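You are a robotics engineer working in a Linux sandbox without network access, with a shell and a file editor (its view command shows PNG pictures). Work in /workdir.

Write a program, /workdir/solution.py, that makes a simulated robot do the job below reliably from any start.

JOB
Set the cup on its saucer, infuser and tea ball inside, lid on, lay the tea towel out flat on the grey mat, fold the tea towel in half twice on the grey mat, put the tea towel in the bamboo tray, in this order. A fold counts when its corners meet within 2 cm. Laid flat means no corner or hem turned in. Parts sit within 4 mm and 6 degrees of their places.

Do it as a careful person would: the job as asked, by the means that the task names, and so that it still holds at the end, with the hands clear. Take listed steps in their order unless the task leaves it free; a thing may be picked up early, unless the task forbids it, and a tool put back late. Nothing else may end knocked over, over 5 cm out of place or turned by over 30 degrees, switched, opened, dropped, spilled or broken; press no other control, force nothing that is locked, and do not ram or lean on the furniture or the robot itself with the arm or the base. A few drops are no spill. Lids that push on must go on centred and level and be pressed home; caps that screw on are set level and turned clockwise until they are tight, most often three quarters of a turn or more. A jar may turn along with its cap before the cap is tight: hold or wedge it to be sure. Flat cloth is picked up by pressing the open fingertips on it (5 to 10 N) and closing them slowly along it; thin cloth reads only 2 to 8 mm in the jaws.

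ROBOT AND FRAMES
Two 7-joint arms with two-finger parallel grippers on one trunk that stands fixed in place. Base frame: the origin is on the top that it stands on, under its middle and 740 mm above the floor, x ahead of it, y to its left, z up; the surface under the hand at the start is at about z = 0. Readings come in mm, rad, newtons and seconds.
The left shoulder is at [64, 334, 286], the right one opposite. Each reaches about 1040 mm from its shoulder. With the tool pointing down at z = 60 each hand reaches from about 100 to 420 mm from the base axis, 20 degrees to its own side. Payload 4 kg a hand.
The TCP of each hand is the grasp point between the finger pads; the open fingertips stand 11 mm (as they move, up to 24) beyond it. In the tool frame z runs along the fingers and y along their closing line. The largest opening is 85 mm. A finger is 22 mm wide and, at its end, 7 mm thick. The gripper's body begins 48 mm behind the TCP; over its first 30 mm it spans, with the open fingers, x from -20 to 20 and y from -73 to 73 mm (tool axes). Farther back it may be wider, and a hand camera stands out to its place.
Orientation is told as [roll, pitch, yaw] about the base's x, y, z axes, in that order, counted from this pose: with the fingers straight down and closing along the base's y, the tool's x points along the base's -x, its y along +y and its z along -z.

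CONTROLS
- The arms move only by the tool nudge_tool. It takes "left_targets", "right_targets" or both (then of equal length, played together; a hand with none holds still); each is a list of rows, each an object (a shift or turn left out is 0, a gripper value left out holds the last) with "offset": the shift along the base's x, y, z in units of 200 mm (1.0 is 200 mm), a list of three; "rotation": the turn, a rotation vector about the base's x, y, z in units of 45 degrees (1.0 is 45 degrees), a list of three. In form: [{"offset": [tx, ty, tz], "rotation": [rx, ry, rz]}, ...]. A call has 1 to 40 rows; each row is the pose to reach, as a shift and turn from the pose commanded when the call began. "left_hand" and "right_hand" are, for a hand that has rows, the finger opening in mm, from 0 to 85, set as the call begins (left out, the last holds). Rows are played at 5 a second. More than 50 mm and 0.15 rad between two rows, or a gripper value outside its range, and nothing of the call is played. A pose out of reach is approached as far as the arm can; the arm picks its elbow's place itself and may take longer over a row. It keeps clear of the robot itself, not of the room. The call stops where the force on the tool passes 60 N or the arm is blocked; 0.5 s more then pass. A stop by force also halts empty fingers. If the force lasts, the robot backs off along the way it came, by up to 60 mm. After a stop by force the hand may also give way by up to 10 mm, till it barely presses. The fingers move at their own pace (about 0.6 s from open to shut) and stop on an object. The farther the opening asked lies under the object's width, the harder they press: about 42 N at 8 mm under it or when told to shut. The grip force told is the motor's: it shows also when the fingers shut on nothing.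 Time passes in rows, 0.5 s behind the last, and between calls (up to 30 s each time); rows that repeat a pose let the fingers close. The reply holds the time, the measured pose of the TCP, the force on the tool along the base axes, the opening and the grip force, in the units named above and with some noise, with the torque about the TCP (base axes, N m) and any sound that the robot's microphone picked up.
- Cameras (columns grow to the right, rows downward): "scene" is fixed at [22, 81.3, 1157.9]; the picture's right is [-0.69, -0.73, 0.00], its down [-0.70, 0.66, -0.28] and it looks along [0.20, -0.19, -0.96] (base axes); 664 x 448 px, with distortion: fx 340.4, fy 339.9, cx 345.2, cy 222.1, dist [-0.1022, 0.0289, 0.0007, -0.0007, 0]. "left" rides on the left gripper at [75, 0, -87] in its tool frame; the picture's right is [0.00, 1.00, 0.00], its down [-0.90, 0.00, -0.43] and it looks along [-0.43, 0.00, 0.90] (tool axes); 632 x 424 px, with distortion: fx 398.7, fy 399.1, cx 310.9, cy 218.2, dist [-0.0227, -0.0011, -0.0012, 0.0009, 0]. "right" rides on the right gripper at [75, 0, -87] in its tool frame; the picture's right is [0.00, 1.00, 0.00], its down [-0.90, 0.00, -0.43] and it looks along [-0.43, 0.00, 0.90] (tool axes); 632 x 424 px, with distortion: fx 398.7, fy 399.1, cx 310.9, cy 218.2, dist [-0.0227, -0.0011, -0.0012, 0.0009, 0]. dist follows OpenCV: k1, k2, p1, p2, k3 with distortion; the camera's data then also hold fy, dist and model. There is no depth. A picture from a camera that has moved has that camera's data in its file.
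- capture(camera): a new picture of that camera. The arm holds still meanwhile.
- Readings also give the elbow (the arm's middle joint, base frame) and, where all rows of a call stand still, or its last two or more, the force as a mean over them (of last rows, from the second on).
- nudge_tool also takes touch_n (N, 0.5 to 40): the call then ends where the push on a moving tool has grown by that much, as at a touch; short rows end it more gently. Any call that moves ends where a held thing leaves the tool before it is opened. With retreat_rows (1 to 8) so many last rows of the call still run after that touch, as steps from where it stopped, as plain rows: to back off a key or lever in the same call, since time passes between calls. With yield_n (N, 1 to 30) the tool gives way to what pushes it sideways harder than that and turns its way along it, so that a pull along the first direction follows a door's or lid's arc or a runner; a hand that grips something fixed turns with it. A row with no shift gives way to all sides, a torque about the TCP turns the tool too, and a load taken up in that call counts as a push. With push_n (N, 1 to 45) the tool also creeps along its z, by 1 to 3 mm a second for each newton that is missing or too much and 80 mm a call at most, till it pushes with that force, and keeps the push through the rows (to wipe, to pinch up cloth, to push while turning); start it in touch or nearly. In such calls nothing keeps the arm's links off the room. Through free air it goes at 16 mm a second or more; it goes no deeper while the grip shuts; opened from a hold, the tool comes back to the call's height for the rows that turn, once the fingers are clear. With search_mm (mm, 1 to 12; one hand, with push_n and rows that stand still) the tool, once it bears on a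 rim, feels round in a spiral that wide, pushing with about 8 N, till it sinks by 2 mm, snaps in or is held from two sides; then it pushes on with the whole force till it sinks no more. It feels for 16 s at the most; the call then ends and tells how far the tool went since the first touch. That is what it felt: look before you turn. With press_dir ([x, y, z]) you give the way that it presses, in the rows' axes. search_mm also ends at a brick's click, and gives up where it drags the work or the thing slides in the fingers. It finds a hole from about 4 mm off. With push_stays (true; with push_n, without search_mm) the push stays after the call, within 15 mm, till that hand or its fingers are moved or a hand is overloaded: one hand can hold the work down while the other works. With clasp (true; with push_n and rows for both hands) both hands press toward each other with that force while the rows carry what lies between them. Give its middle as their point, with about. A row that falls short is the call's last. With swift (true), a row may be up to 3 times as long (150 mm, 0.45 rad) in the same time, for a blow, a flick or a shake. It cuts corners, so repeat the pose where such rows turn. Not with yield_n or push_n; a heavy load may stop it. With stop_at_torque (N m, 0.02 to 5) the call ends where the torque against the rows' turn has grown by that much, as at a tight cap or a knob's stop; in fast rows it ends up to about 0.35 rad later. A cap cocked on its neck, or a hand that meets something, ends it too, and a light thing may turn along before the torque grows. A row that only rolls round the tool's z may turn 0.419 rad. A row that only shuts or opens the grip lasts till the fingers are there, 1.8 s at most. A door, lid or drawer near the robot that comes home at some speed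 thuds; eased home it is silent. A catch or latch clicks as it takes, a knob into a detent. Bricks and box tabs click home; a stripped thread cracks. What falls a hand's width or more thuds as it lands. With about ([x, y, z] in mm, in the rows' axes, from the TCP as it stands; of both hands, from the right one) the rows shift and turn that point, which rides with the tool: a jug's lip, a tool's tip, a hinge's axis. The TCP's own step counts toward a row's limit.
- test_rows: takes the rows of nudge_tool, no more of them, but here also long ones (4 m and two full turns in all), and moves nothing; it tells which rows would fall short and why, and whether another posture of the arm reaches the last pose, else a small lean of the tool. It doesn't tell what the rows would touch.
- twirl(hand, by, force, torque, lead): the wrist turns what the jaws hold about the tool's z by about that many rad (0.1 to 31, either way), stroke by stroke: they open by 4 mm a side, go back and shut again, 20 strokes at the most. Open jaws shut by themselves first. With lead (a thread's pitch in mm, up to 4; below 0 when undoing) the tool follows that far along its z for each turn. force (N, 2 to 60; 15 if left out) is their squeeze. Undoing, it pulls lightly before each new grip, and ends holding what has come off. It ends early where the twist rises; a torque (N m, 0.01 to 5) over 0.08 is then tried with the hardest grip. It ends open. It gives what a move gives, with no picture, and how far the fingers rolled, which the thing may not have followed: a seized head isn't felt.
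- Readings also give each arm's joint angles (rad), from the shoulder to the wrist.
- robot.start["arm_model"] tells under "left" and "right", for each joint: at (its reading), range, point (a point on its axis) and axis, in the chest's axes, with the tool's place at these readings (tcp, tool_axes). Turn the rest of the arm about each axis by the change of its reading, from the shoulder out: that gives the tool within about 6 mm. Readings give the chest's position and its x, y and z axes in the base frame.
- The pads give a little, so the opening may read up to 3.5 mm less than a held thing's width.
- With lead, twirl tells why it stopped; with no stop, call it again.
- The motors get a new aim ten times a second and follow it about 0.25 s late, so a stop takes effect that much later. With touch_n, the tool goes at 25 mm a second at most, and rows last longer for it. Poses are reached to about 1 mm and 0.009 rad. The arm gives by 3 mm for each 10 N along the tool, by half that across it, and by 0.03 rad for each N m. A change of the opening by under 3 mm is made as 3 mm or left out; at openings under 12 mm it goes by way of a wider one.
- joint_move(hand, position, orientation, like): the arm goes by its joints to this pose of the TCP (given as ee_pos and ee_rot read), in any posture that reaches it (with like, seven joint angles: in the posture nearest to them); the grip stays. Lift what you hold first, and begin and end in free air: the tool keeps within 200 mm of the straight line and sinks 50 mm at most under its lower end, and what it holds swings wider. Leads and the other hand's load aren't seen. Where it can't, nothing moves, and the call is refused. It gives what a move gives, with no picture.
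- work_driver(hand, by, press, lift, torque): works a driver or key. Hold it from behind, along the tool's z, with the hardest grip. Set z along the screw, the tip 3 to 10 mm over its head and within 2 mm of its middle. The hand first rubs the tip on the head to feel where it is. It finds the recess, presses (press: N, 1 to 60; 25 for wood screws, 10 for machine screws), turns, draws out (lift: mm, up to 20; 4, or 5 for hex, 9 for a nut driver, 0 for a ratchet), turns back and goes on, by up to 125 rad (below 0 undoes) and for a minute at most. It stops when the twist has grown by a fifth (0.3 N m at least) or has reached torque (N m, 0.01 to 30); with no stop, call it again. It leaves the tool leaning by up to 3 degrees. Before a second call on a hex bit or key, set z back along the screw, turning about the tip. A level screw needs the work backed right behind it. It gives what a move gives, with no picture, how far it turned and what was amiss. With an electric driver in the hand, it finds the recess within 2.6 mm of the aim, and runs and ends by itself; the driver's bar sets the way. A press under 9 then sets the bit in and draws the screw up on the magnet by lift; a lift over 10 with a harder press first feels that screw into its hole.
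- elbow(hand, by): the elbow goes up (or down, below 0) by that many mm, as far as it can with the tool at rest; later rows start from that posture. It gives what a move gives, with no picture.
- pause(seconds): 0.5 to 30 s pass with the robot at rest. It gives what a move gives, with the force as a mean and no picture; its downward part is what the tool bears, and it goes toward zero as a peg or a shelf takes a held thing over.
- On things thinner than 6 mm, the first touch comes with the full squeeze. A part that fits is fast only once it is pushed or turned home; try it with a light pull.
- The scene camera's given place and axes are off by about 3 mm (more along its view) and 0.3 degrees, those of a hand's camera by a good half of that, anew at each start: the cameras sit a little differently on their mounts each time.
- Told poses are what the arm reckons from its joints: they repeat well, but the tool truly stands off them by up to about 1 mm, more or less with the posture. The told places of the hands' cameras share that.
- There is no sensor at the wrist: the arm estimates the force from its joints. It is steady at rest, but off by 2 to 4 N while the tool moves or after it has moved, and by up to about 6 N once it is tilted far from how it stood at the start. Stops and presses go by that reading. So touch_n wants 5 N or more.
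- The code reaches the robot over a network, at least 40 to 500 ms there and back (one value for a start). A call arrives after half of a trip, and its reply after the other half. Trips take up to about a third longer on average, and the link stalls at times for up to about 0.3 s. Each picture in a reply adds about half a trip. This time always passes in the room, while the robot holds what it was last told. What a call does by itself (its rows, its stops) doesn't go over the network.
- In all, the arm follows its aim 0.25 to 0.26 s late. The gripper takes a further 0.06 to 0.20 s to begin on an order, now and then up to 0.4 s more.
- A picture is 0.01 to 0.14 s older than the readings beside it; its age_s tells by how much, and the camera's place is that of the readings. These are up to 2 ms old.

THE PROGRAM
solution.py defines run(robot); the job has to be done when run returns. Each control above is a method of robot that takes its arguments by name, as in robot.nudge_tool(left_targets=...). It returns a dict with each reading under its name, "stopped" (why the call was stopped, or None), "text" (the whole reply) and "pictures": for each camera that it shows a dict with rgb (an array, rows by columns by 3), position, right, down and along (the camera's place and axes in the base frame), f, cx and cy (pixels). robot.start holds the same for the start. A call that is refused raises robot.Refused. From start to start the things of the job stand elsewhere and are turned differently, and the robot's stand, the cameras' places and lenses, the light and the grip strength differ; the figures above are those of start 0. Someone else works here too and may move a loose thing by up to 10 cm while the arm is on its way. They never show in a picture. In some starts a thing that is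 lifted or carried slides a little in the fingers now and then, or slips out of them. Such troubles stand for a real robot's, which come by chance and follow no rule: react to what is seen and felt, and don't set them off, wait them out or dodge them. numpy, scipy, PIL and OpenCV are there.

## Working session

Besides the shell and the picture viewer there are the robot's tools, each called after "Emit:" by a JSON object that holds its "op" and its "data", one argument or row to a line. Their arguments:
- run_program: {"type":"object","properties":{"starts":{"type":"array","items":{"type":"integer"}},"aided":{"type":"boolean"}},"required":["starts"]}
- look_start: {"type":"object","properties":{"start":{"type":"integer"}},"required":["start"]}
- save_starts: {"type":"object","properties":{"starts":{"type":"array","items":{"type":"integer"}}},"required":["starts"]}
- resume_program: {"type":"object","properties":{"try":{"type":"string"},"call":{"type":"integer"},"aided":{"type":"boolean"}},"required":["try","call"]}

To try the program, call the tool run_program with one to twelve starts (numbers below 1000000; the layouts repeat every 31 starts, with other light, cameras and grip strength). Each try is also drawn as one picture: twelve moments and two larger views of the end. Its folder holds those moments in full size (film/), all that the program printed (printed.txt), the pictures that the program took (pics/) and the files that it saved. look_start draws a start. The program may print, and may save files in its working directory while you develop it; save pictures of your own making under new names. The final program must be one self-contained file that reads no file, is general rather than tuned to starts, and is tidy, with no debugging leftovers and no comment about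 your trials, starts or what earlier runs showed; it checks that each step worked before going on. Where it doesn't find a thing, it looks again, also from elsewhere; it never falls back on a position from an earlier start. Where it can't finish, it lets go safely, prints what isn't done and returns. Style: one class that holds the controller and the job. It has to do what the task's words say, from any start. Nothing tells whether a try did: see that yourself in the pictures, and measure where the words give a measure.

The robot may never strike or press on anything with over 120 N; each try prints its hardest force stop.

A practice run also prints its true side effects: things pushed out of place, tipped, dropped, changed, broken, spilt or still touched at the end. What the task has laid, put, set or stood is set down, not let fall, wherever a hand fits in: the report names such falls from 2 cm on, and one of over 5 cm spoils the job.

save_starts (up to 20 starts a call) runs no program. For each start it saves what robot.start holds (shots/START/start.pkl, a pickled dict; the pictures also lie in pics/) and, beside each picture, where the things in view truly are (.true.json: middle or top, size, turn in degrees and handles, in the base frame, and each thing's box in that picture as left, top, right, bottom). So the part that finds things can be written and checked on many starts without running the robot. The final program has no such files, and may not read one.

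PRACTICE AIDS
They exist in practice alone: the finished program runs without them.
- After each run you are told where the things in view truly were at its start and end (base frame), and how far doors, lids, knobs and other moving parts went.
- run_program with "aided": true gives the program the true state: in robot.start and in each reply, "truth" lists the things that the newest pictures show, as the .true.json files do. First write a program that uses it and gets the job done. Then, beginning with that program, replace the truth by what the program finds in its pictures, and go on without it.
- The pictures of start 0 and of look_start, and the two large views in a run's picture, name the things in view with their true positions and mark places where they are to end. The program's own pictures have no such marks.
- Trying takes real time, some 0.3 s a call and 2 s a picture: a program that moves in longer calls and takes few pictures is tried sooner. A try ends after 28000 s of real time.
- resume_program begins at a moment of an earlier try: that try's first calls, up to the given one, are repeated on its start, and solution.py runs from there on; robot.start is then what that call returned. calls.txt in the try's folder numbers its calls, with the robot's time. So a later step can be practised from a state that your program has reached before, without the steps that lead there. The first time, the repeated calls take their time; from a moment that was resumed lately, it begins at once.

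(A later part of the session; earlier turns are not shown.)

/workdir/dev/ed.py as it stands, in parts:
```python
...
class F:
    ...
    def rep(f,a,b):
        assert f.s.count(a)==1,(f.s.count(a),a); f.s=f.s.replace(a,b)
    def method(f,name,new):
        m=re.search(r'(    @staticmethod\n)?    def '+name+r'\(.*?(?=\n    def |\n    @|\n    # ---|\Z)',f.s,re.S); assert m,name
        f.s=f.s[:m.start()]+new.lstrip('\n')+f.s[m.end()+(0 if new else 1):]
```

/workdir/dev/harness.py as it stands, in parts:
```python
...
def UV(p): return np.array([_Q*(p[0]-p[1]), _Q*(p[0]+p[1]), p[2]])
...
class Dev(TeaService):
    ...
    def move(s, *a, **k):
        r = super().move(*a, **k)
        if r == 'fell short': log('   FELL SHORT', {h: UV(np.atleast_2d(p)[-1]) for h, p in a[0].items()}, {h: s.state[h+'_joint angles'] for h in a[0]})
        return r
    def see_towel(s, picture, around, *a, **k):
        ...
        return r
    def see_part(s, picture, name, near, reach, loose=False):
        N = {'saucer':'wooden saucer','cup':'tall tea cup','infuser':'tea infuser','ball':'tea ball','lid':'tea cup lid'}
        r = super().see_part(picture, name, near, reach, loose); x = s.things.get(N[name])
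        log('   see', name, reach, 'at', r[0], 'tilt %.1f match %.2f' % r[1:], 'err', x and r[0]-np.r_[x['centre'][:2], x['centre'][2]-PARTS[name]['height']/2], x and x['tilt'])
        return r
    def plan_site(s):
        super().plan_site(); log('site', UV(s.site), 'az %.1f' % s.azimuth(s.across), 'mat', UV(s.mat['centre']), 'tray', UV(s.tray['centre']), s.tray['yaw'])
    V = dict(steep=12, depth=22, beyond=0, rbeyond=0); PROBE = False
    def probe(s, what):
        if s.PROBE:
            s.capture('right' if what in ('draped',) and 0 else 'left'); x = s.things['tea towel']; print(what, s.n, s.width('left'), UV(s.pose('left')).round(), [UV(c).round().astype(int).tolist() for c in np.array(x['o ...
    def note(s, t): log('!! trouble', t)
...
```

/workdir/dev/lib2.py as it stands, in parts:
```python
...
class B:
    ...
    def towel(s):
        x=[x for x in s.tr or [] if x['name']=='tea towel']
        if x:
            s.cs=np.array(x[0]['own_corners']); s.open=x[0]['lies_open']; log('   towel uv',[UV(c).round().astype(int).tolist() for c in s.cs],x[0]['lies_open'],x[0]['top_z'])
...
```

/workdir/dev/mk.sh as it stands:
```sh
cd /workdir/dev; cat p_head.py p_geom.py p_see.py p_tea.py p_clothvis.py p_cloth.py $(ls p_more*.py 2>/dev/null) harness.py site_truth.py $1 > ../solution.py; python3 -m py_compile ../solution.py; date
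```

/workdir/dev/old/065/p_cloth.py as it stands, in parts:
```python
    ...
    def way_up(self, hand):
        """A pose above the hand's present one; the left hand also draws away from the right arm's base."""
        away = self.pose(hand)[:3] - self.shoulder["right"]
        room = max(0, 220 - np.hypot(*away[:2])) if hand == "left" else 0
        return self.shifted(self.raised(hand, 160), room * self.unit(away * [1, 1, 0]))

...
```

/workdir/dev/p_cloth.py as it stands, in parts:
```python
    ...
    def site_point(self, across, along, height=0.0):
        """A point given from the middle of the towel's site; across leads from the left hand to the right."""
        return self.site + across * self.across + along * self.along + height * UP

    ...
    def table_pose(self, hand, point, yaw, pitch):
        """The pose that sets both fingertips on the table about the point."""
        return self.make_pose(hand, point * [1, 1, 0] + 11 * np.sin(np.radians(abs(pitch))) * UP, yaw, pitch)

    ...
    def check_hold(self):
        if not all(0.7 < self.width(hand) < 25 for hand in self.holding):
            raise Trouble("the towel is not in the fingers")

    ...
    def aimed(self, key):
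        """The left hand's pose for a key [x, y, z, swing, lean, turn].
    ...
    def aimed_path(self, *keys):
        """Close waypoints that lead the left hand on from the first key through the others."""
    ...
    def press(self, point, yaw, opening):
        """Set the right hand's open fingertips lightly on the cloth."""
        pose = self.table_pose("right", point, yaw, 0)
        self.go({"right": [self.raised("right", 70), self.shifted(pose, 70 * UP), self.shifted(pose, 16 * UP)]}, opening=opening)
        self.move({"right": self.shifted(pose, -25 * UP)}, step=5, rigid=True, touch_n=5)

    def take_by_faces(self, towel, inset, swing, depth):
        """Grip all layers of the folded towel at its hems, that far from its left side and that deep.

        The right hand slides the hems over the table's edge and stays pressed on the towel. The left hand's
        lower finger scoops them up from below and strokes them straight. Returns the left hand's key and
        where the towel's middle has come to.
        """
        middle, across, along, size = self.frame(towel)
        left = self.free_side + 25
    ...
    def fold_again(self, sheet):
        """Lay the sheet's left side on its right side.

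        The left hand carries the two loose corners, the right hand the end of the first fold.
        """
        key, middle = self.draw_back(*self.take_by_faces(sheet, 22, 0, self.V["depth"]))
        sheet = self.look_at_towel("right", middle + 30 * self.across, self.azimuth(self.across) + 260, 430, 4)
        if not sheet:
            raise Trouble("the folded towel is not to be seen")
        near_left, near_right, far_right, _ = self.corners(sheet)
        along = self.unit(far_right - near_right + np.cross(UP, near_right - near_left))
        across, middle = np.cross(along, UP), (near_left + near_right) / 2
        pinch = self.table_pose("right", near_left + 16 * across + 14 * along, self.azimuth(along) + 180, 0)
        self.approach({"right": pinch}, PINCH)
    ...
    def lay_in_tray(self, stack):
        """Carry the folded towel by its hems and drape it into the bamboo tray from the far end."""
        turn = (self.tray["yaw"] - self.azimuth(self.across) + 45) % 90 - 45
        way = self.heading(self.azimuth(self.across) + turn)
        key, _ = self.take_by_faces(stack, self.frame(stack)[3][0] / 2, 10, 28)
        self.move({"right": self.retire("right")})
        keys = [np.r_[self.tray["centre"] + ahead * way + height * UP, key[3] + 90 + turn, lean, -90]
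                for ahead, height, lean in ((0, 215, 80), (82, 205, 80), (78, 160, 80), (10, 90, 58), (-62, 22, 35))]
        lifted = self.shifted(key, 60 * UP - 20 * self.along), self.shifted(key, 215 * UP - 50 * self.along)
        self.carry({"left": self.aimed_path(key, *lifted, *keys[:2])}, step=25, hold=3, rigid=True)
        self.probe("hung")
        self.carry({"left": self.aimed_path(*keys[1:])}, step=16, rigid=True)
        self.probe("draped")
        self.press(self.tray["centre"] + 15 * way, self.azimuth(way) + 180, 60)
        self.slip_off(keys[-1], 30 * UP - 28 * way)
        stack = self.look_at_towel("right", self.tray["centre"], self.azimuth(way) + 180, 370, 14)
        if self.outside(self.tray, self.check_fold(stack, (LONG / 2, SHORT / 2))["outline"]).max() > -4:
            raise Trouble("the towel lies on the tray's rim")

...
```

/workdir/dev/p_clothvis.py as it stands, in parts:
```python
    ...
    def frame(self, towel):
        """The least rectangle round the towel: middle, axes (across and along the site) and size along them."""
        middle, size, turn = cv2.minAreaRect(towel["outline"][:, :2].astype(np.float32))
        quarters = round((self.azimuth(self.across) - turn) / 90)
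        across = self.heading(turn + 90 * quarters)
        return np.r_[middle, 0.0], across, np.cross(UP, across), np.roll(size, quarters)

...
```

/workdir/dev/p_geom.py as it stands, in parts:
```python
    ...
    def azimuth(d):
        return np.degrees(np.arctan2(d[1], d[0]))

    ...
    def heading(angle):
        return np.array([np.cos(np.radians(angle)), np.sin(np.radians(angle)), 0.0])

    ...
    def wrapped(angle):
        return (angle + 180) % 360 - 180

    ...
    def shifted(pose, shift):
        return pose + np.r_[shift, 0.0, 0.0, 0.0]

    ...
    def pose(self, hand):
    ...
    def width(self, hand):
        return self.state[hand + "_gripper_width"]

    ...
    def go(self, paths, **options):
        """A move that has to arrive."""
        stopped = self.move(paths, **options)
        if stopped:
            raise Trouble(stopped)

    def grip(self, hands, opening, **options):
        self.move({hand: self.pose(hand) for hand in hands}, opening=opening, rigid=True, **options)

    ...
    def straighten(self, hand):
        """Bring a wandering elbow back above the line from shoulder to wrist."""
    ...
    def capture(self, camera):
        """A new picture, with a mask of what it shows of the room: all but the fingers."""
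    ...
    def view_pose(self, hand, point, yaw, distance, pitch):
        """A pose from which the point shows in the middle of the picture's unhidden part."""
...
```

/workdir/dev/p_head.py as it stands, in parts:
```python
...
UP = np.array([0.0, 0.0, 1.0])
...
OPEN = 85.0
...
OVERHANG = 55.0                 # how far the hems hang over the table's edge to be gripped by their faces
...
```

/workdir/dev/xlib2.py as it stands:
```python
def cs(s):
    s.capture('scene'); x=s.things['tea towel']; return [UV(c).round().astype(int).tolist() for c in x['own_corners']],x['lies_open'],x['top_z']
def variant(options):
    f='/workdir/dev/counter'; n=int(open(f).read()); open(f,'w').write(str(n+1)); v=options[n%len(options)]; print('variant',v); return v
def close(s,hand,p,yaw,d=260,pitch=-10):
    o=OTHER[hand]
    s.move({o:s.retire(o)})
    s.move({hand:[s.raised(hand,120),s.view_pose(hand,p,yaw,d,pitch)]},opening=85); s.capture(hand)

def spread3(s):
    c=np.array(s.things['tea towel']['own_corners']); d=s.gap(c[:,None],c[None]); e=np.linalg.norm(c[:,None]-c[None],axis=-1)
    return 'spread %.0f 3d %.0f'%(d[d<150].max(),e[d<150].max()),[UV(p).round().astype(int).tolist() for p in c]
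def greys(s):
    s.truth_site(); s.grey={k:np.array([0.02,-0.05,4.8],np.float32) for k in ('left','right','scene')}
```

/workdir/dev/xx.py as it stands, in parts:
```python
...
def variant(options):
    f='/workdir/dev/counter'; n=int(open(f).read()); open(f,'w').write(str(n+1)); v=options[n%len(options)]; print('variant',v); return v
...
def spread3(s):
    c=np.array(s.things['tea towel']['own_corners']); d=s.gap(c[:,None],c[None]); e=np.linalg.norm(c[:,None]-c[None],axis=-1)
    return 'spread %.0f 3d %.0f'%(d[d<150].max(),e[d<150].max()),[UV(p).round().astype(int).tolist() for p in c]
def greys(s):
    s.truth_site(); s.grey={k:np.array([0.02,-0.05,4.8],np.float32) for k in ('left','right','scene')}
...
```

View /workdir/dev/o.png

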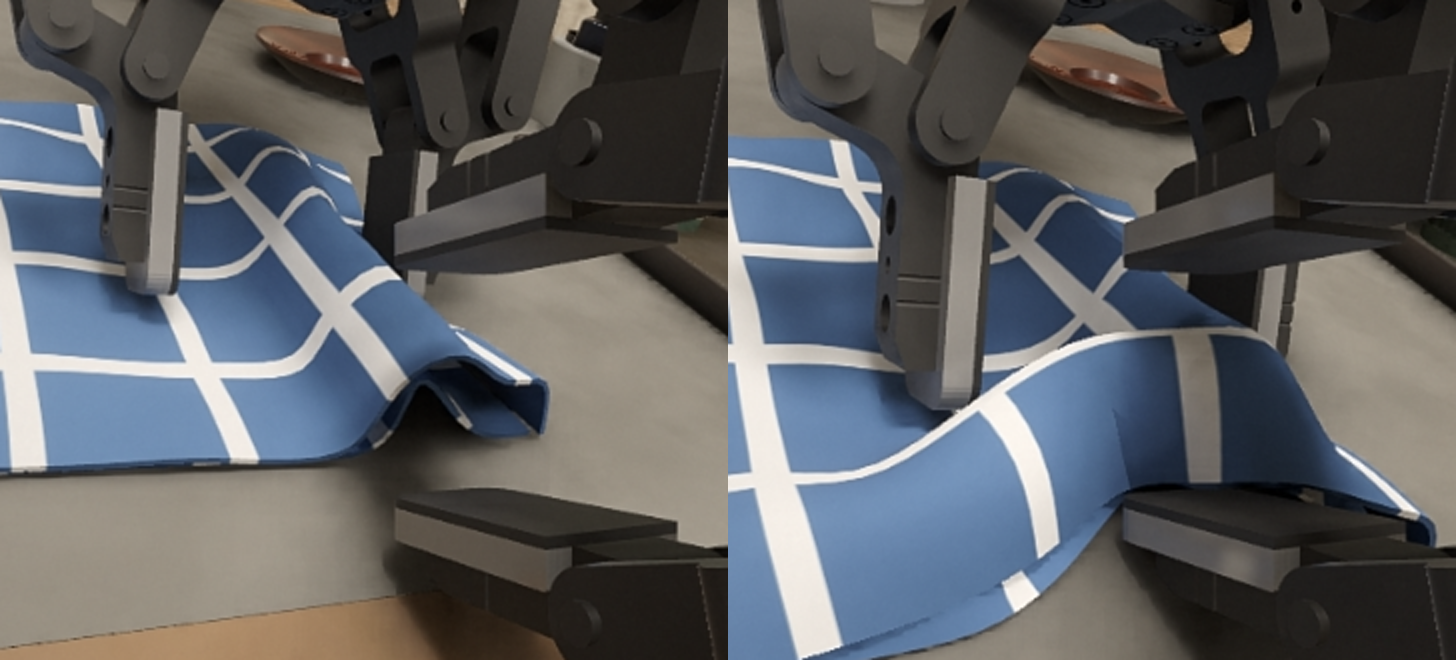

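```bash
cd /workdir/dev; cat ed.py; cat > e1.py <<'E'
from ed import F
with F('p_cloth.py') as f:
    f.method('take_by_faces','''    def take_by_faces(self, towel, turn, insets, depth):
        """Grip all layers of the folded towel that deep, at the side that faces away once it is turned that far.

        The right hand slides that side over the table's edge and stays pressed on the towel. The left hand's
        lower finger scoops it up from below and slides along under it; the two insets tell where, from the
        towel's left end. Returns the left hand's key and where the towel's middle has come to.
        """
        middle, across, _, size = self.frame(towel)
        size, turn = np.roll(size, turn // 90), turn + self.wrapped(self.azimuth(self.across) - self.azimuth(across))
        left = self.free_side + 25
        goal = self.site_point(left + size[0] / 2, self.edge + OVERHANG - size[1] / 2)

        def key(out, pad, opening=OPEN, inset=insets[0]):
            """The lower pad at that height, with its tip that far outside the edge."""
            place = self.site_point(left + inset, self.edge + out - 13 * (opening / OPEN) ** 3, pad + opening / 2)
            return np.r_[place, 0, 90, -90]

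        upright = np.r_[self.site_point(left + insets[0], self.edge + 40, 220), 0, 0, -90]
        self.go({"left": [self.way_up("left"), self.aimed(upright)]}, opening=OPEN)
        self.straighten("left")
        self.holding.add("left")
        self.go({"left": self.aimed_path(upright, key(60, 40), key(45, -OVERHANG - 12))}, rigid=True)
        back = (OVERHANG + 20) / 2
        self.press(middle - back * self.heading(self.azimuth(self.along) - turn), self.azimuth(self.across) + 180 - turn, OPEN)
        slid = np.r_[(goal - back * self.along)[:2], self.pose("right")[2:]] + [0, 0, 0, turn, 0, 0]
        if abs(turn) > 45:
            self.go({"right": np.r_[self.site_point(left + size[0] / 2, self.edge - size[1] - 20)[:2], slid[2:]]}, step=15, rigid=True, push_n=5)
            self.probe("turned")
        self.go({"right": slid}, step=15, rigid=True, push_n=5)
        self.probe("slid")
        self.go({"left": self.aimed(key(-30, -OVERHANG - 12))}, step=10, rigid=True, touch_n=8)
        self.go({"left": [self.aimed(key(out, pad)) for out, pad in ((-30, -50), (0, -42), (12, -33))]}, step=6, rigid=True)
        self.probe("scooped")
        self.go({"left": self.aimed(key(OVERHANG - depth - 6, -3, 22))}, step=5, opening=22, rigid=True)
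        self.probe("level")
        last = key(OVERHANG - depth, 1, 0, insets[1])
        self.go({"left": self.aimed(key(OVERHANG - depth, -1, 22, insets[1]))}, step=5, rigid=True)
        self.probe("along")
        self.go({"left": self.aimed(last)}, step=5, opening=0, hold=2, rigid=True)
        self.probe("shut")
        self.check_hold()
        return last, goal
''')
    f.rep('self.take_by_faces(sheet, 22, 0, self.V["depth"])','self.take_by_faces(sheet, 0, (self.V["inset"], 18), self.V["depth"])')
    f.rep('key, _ = self.take_by_faces(stack, self.frame(stack)[3][0] / 2, 10, 28)','key, _ = self.take_by_faces(stack, -90, [self.frame(stack)[3][1] / 2] * 2, 28)')
with F('harness.py') as f:
    f.rep("V = dict(steep=12,","V = dict(inset=52, steep=12,")
E
python3 e1.py; cat > xg.py <<'E'
def experiment(s):
    greys(s); s.V=dict(s.V,**variant([dict()])); s.PROBE=True
    t=s.see_towel(s.capture('left'),s.site_point(0,85),6)
    t=s.fold_again(t); print(s.n,spread3(s),s.frame(t)[3])
E
cat xlib2.py xg.py > xx.py; bash mk.sh xx.py; echo 0 > counter
```

```text
import re
class F:
    def __init__(f,n): f.n=n; f.s=open(n).read()
    def __enter__(f): return f
    def __exit__(f,t,*a):
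        if t is None: open(f.n,'w').write(f.s)
    def rep(f,a,b):
        assert f.s.count(a)==1,(f.s.count(a),a); f.s=f.s.replace(a,b)
    def method(f,name,new):
        m=re.search(r'(    @staticmethod\n)?    def '+name+r'\(.*?(?=\n    def |\n    @|\n    # ---|\Z)',f.s,re.S); assert m,name
        f.s=f.s[:m.start()]+new.lstrip('\n')+f.s[m.end()+(0 if new else 1):]
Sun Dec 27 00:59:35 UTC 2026
```

Emit:
{"op": "resume_program", "data": {
  "try": "061_start1",
  "call": 71,
  "aided": true
}}

```text
start 1: the program ran to its end; ended at 262 s after 40 calls; force stops 0; side effects: none; picture: runs/111_start1/film.png
truly, at the start (base frame, mm): wooden saucer middle [117.0, -133.0, 8.0], turned -60.0 degrees; tall tea cup middle [160.0, 39.0, 39.0], turned 42.0 degrees; tea infuser middle [99.0, 108.0, 29.0], turned 42.0 degrees; tea ball middle [170.0, 171.0, 16.0], turned 42.0 degrees; tea cup lid middle [231.0, 103.0, 19.0], turned 42.0 degrees; tea towel middle [531.0, -667.0, 18.0], its own corners [[549.0, -780.0, 1.0], [497.0, -696.0, 3.0], [507.0, -511.0, 1.0], [498.0, -713.0, 6.0]], 20% lying open; grey mat top [300.0, -223.0, 0.0], turned 135.0 degrees; towel basket top [629.0, -344.0, 4.0], turned 134.0 degrees; bamboo tray middle [629.0, -344.0, 14.0], turned 134.0 degrees
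truly, at the end (base frame, mm): wooden saucer middle [117.0, -133.0, 8.0], turned -60.0 degrees; tall tea cup middle [160.0, 39.0, 39.0], turned 42.0 degrees; tea infuser middle [99.0, 108.0, 29.0], turned 42.0 degrees; tea ball middle [170.0, 171.0, 16.0], turned 42.0 degrees; tea towel middle [427.0, -152.0, 6.0], its own corners [[544.0, -121.0, 8.0], [536.0, -108.0, 1.0], [539.0, -113.0, 1.0], [316.0, -129.0, 1.0]], 29% lying open; grey mat top [300.0, -223.0, 0.0], turned 135.0 degrees; towel basket top [629.0, -344.0, 4.0], turned 134.0 degrees; bamboo tray middle [629.0, -344.0, 14.0], turned 134.0 degrees; black tray middle [164.0, 103.0, 7.0], turned 132.0 degrees
truly, parts that move: brown carton back bottom flap turns from 90 (shut) to 0 (open) degrees: 0 at the start, 0 to 0 on the way, 0 at the end; brown carton right bottom flap turns from 90 (shut) to 0 (open) degrees: -0 at the start, -0 to -0 on the way, -0 at the end; brown carton back wall turns from 90 (shut) to 0 (open) degrees: 178 at the start, 178 to 178 on the way, 178 at the end; brown carton back top flap turns from 90 (shut) to 0 (open) degrees: 0 at the start, 0 to 0 on the way, 0 at the end
variant {}
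slid 7 85.1 [230. 377. -25.] [[183, 356, -43], [475, 348, -39], [480, 346, -37], [184, 342, -39]]
scooped 10 85.1 [230. 345.   9.] [[184, 376, -35], [473, 346, -40], [479, 343, -38], [185, 361, -36]]
level 12 22.1 [229. 371.   8.] [[187, 398, 4], [467, 346, -41], [474, 342, -39], [191, 385, -9]]
along 14 22.1 [196. 379.  10.] [[184, 397, 2], [469, 346, -42], [475, 341, -39], [182, 375, -9]]
shut 16 2.4 [195. 378.   1.] [[183, 398, 1], [469, 346, -42], [474, 342, -39], [185, 366, 0]]
pinched 26 1.9 [188. 245.  10.] [[175, 247, 27], [460, 298, 2], [465, 297, 1], [177, 277, 1]]
over 29 1.9 [461. 274.  15.] [[470, 289, 28], [460, 298, 2], [465, 297, 1], [287, 161, 1]]
slipped 36 16.0 [456. 319.  21.] [[470, 299, 8], [455, 303, 1], [461, 301, 1], [315, 132, 1]]
EXC ^^^^^^^^^^^^^^^^^^^^^^^^^^^^^^^^^^^^^^^^
  File "solution.py", line 1444, in check_fold
    return super().check_fold(t, w)
           ~~~~~~~~~~~~~~~~~~^^^^^^
  File "solution.py", line 1166, in check_fold
    raise Trouble("the fold came out crooked")
<run_path>.Trouble: the fold came out crooked
```

```bash
cd /workdir/dev; python3 -c "
import cv2,numpy as np,glob
fs=sorted(glob.glob('/workdir/runs/111*/pics/*left.png'))[2:8]
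ims=[cv2.resize(np.rot90(cv2.imread(f)[100:424,150:480],1).copy(),None,fx=1.6,fy=1.6,interpolation=cv2.INTER_CUBIC) for f in fs]
cv2.imwrite('o.png',np.vstack([np.hstack(ims[:3]),np.hstack(ims[3:])])); print(fs)"
```

```text
['/workdir/runs/111_start1/pics/104_left.png', '/workdir/runs/111_start1/pics/108_left.png', '/workdir/runs/111_start1/pics/110_left.png', '/workdir/runs/111_start1/pics/112_left.png', '/workdir/runs/111_start1/pics/114_left.png', '/workdir/runs/111_start1/pics/126_left.png']
```

View /workdir/dev/o.png

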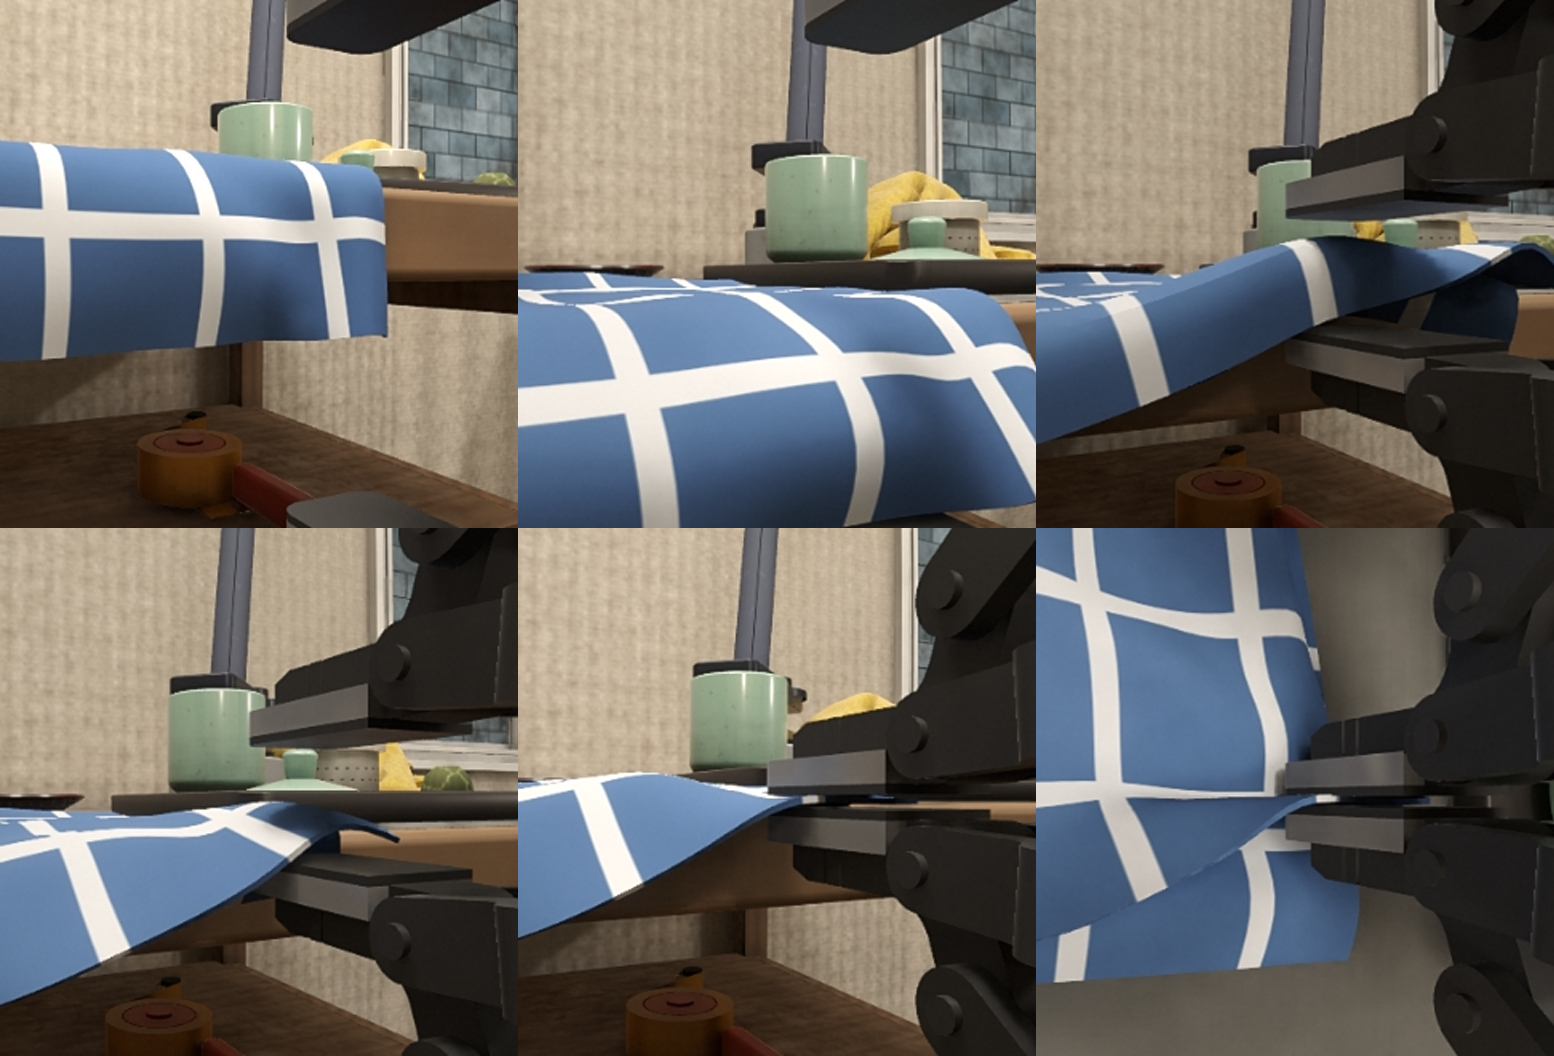

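```bash
cd /workdir/dev; cat > xw.py <<'E'
def experiment(s):
    greys(s); V=variant([dict(turn=0,push=10,steps=(76,68,58,48,36,22,0),off=0),dict(turn=90,push=10,steps=(76,68,58,48,36,22,0),off=0)])
    t=s.see_towel(s.capture('left'),s.site_point(-40,60),10)
    m,ac,al,size=s.frame(t); print(spread3(s),size,UV(m))
    def pr(w): s.capture('left'); print(w,s.width('right'),UV(s.pose('right')).round(),s.state['right_wrist_force'],spread3(s))
    yaw=s.azimuth(al)+180-V['turn']
    r=s.table_pose('right',m,yaw,0)
    s.move({'left':s.view_pose('left',m+25*UP,s.azimuth(s.across)-35,260,35)})
    s.go({'right':[s.shifted(r,120*UP),s.shifted(r,12*UP)]},opening=85)
    s.move({'right':s.shifted(r,-30*UP)},step=5,rigid=True,touch_n=5)
    pr('pressed')
    for o in V['steps']:
        s.grip(['right'],o,push_n=V['push'])
        if o in (48,0): pr(o)
    p=s.pose('right')
    s.move({'right':s.shifted(p,70*UP)},step=15,hold=3); pr('lifted')
    s.move({'right':s.shifted(p,8*UP)},step=8,rigid=True)
    s.move({'right':s.shifted(p,-20*UP)},step=4,rigid=True,touch_n=5); pr('down')
    for o in (20,40,55,68,77,85): s.grip(['right'],o,push_n=6,hold=1)
    pr('open')
    s.move({'right':s.shifted(p,120*UP)},step=15); s.move({'right':s.shifted(p,120*UP)},step=15); pr('off')
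E
cat xlib2.py xw.py > xx.py; bash mk.sh xx.py; echo 0 > counter
```

```text
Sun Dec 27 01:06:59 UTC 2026
```

Emit:
{"op": "resume_program", "data": {
  "try": "067_start1",
  "call": 104,
  "aided": true
}}

```text
start 1: the program ran to its end; ended at 238 s after 1 calls; force stops 0; side effects: none; picture: runs/112_start1/film.png
truly, at the start (base frame, mm): wooden saucer middle [117.0, -133.0, 8.0], turned -60.0 degrees; tall tea cup middle [160.0, 39.0, 39.0], turned 42.0 degrees; tea infuser middle [99.0, 108.0, 29.0], turned 42.0 degrees; tea ball middle [170.0, 171.0, 16.0], turned 42.0 degrees; tea cup lid middle [231.0, 103.0, 19.0], turned 42.0 degrees; tea towel middle [531.0, -667.0, 18.0], its own corners [[549.0, -780.0, 1.0], [497.0, -696.0, 3.0], [507.0, -511.0, 1.0], [498.0, -713.0, 6.0]], 20% lying open; grey mat top [300.0, -223.0, 0.0], turned 135.0 degrees; towel basket top [629.0, -344.0, 4.0], turned 134.0 degrees; bamboo tray middle [629.0, -344.0, 14.0], turned 134.0 degrees
truly, at the end (base frame, mm): wooden saucer middle [117.0, -133.0, 8.0], turned -60.0 degrees; tall tea cup middle [160.0, 39.0, 39.0], turned 42.0 degrees; tea infuser middle [99.0, 108.0, 29.0], turned 42.0 degrees; tea ball middle [170.0, 171.0, 16.0], turned 42.0 degrees; tea cup lid middle [231.0, 103.0, 19.0], turned 42.0 degrees; tea towel middle [388.0, -104.0, 4.0], its own corners [[495.0, -98.0, 1.0], [494.0, -97.0, 5.0], [501.0, -107.0, 9.0], [498.0, -105.0, 2.0]], 27% lying open; grey mat top [300.0, -223.0, 0.0], turned 135.0 degrees; towel basket top [629.0, -344.0, 4.0], turned 134.0 degrees; black tray middle [164.0, 103.0, 7.0], turned 132.0 degrees
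variant {'turn': 0, 'push': 10, 'steps': (76, 68, 58, 48, 36, 22, 0), 'off': 0}
EXC rame(t); print(spread3(s),size,UV(m))
                 ~~~~~~~^^^
  File "solution.py", line 739, in frame
    middle, size, turn = cv2.minAreaRect(towel["outline"][:, :2].astype(np.float32))
                                         ~~~~~^^^^^^^^^^^
TypeError: 'NoneType' object is not subscriptable
```

```bash
cd /workdir/dev; sed -i "s/t=s.see_towel(s.capture('left'),s.site_point(-40,60),10)/t=s.look_at_towel('right',s.site_point(-40,60),s.azimuth(s.along)+180,380,10)/" xw.py; cat xlib2.py xw.py > xx.py; bash mk.sh xx.py; echo 0 > counter
```

```text
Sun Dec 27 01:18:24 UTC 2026
```

Emit:
{"op": "resume_program", "data": {
  "try": "067_start1",
  "call": 104,
  "aided": true
}}

```text
start 1: the program ran to its end; ended at 288 s after 30 calls; force stops 0; side effects: none; picture: runs/113_start1/film.png
truly, at the start (base frame, mm): wooden saucer middle [117.0, -133.0, 8.0], turned -60.0 degrees; tall tea cup middle [160.0, 39.0, 39.0], turned 42.0 degrees; tea infuser middle [99.0, 108.0, 29.0], turned 42.0 degrees; tea ball middle [170.0, 171.0, 16.0], turned 42.0 degrees; tea cup lid middle [231.0, 103.0, 19.0], turned 42.0 degrees; tea towel middle [531.0, -667.0, 18.0], its own corners [[549.0, -780.0, 1.0], [497.0, -696.0, 3.0], [507.0, -511.0, 1.0], [498.0, -713.0, 6.0]], 20% lying open; grey mat top [300.0, -223.0, 0.0], turned 135.0 degrees; towel basket top [629.0, -344.0, 4.0], turned 134.0 degrees; bamboo tray middle [629.0, -344.0, 14.0], turned 134.0 degrees
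truly, at the end (base frame, mm): wooden saucer middle [117.0, -133.0, 8.0], turned -60.0 degrees; tall tea cup middle [160.0, 39.0, 39.0], turned 42.0 degrees; tea infuser middle [99.0, 108.0, 29.0], turned 42.0 degrees; tea ball middle [170.0, 171.0, 16.0], turned 42.0 degrees; tea cup lid middle [231.0, 103.0, 19.0], turned 42.0 degrees; tea towel middle [386.0, -99.0, 11.0], its own corners [[487.0, -82.0, 5.0], [487.0, -98.0, 2.0], [488.0, -112.0, 3.0], [459.0, -70.0, 3.0]], 23% lying open; grey mat top [300.0, -223.0, 0.0], turned 135.0 degrees; towel basket top [629.0, -344.0, 4.0], turned 134.0 degrees; black tray middle [164.0, 103.0, 7.0], turned 132.0 degrees; bamboo tray middle [629.0, -344.0, 14.0], turned 134.0 degrees
variant {'turn': 0, 'push': 10, 'steps': (76, 68, 58, 48, 36, 22, 0), 'off': 0}
('spread 12 3d 13', [[419, 281, 1], [418, 281, 5], [430, 279, 9], [426, 278, 2]]) [155.1 180.3] [348.2 198.1   0. ]
pressed 85.1 [348. 198.  -9.] [-0.8, 1.3, 2.7] ('spread 12 3d 13', [[419, 281, 2], [418, 281, 5], [430, 279, 9], [426, 278, 2]])
48 46.7 [350. 201.   1.] [1.2, -0.9, 12.0] ('spread 12 3d 12', [[414, 279, 1], [413, 280, 4], [424, 275, 7], [419, 275, 1]])
0 13.1 [351. 200.   3.] [2.7, -0.8, 10.2] ('spread 11 3d 11', [[412, 279, 1], [407, 276, 7], [417, 273, 7], [415, 275, 2]])
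lifted 12.8 [348. 199.  68.] [0.5, 1.3, -1.6] ('spread 35 3d 38', [[407, 278, 6], [382, 272, 34], [386, 273, 20], [372, 276, 16]])
down 13.1 [351. 201.   8.] [-0.1, -0.6, 1.0] ('spread 47 3d 47', [[401, 282, 7], [406, 267, 5], [416, 257, 2], [373, 272, 4]])
open 85.6 [351. 200.  -9.] [0.0, 0.0, 2.7] ('spread 52 3d 52', [[402, 286, 7], [414, 275, 4], [424, 265, 6], [373, 274, 3]])
off 85.1 [351. 200. 123.] [0.3, -0.1, -2.3] ('spread 51 3d 51', [[402, 286, 5], [414, 275, 2], [424, 266, 3], [374, 275, 3]])
```

Emit:
{"op": "resume_program", "data": {
  "try": "067_start1",
  "call": 104,
  "aided": true
}}

```text
start 1: the program ran to its end; ended at 286 s after 30 calls; force stops 0; side effects: none; picture: runs/114_start1/film.png
truly, at the start (base frame, mm): wooden saucer middle [117.0, -133.0, 8.0], turned -60.0 degrees; tall tea cup middle [160.0, 39.0, 39.0], turned 42.0 degrees; tea infuser middle [99.0, 108.0, 29.0], turned 42.0 degrees; tea ball middle [170.0, 171.0, 16.0], turned 42.0 degrees; tea cup lid middle [231.0, 103.0, 19.0], turned 42.0 degrees; tea towel middle [531.0, -667.0, 18.0], its own corners [[549.0, -780.0, 1.0], [497.0, -696.0, 3.0], [507.0, -511.0, 1.0], [498.0, -713.0, 6.0]], 20% lying open; grey mat top [300.0, -223.0, 0.0], turned 135.0 degrees; towel basket top [629.0, -344.0, 4.0], turned 134.0 degrees; bamboo tray middle [629.0, -344.0, 14.0], turned 134.0 degrees
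truly, at the end (base frame, mm): wooden saucer middle [117.0, -133.0, 8.0], turned -60.0 degrees; tall tea cup middle [160.0, 39.0, 39.0], turned 42.0 degrees; tea infuser middle [99.0, 108.0, 29.0], turned 42.0 degrees; tea ball middle [170.0, 171.0, 16.0], turned 42.0 degrees; tea cup lid middle [231.0, 103.0, 19.0], turned 42.0 degrees; tea towel middle [398.0, -96.0, 12.0], its own corners [[450.0, -133.0, 1.0], [494.0, -98.0, 3.0], [499.0, -106.0, 6.0], [495.0, -101.0, 1.0]], 21% lying open; grey mat top [300.0, -223.0, 0.0], turned 135.0 degrees; towel basket top [629.0, -344.0, 4.0], turned 134.0 degrees; black tray middle [164.0, 103.0, 7.0], turned 132.0 degrees; bamboo tray middle [629.0, -344.0, 14.0], turned 134.0 degrees
variant {'turn': 90, 'push': 10, 'steps': (76, 68, 58, 48, 36, 22, 0), 'off': 0}
('spread 12 3d 13', [[419, 281, 1], [418, 281, 5], [430, 279, 9], [426, 278, 2]]) [155.1 180.3] [348.2 198.1   0. ]
pressed 85.1 [348. 199. -10.] [-0.6, -0.9, 1.6] ('spread 12 3d 13', [[419, 281, 2], [419, 281, 6], [430, 279, 9], [426, 278, 2]])
48 49.9 [348. 201.  -0.] [0.9, -0.6, 10.7] ('spread 11 3d 13', [[416, 268, 2], [415, 268, 6], [426, 267, 10], [423, 266, 2]])
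0 8.0 [348. 200.   4.] [0.5, 1.7, 11.3] ('spread 12 3d 13', [[415, 243, 1], [414, 243, 6], [426, 240, 9], [421, 240, 2]])
lifted 6.7 [348. 198.  69.] [-1.6, 0.3, -1.2] ('spread 15 3d 18', [[412, 205, 20], [414, 214, 30], [424, 214, 30], [419, 211, 25]])
down 6.7 [346. 201.  12.] [1.5, 1.0, 0.3] ('spread 32 3d 33', [[411, 213, 1], [414, 243, 5], [421, 243, 8], [417, 240, 1]])
open 85.6 [347. 201. -10.] [-0.9, -1.7, 3.9] ('spread 56 3d 57', [[412, 224, 2], [418, 279, 4], [427, 279, 7], [421, 278, 1]])
off 85.1 [348. 200. 123.] [1.4, -0.1, -0.6] ('spread 56 3d 56', [[412, 224, 1], [419, 280, 3], [428, 278, 6], [421, 279, 1]])
```

```bash
cd /workdir/dev; python3 -c "
import cv2,numpy as np,glob
rows=[]
for r in ('113','114'):
    fs=sorted(glob.glob(f'/workdir/runs/{r}*/pics/*left.png'))[-6:]
    ims=[cv2.resize(cv2.imread(f)[20:330,110:530],None,fx=1.2,fy=1.2,interpolation=cv2.INTER_CUBIC) for f in fs]
    rows+=[np.hstack(ims[:3]),np.hstack(ims[3:])]
cv2.imwrite('o.png',np.vstack(rows))"
```

```text
(no output)
```

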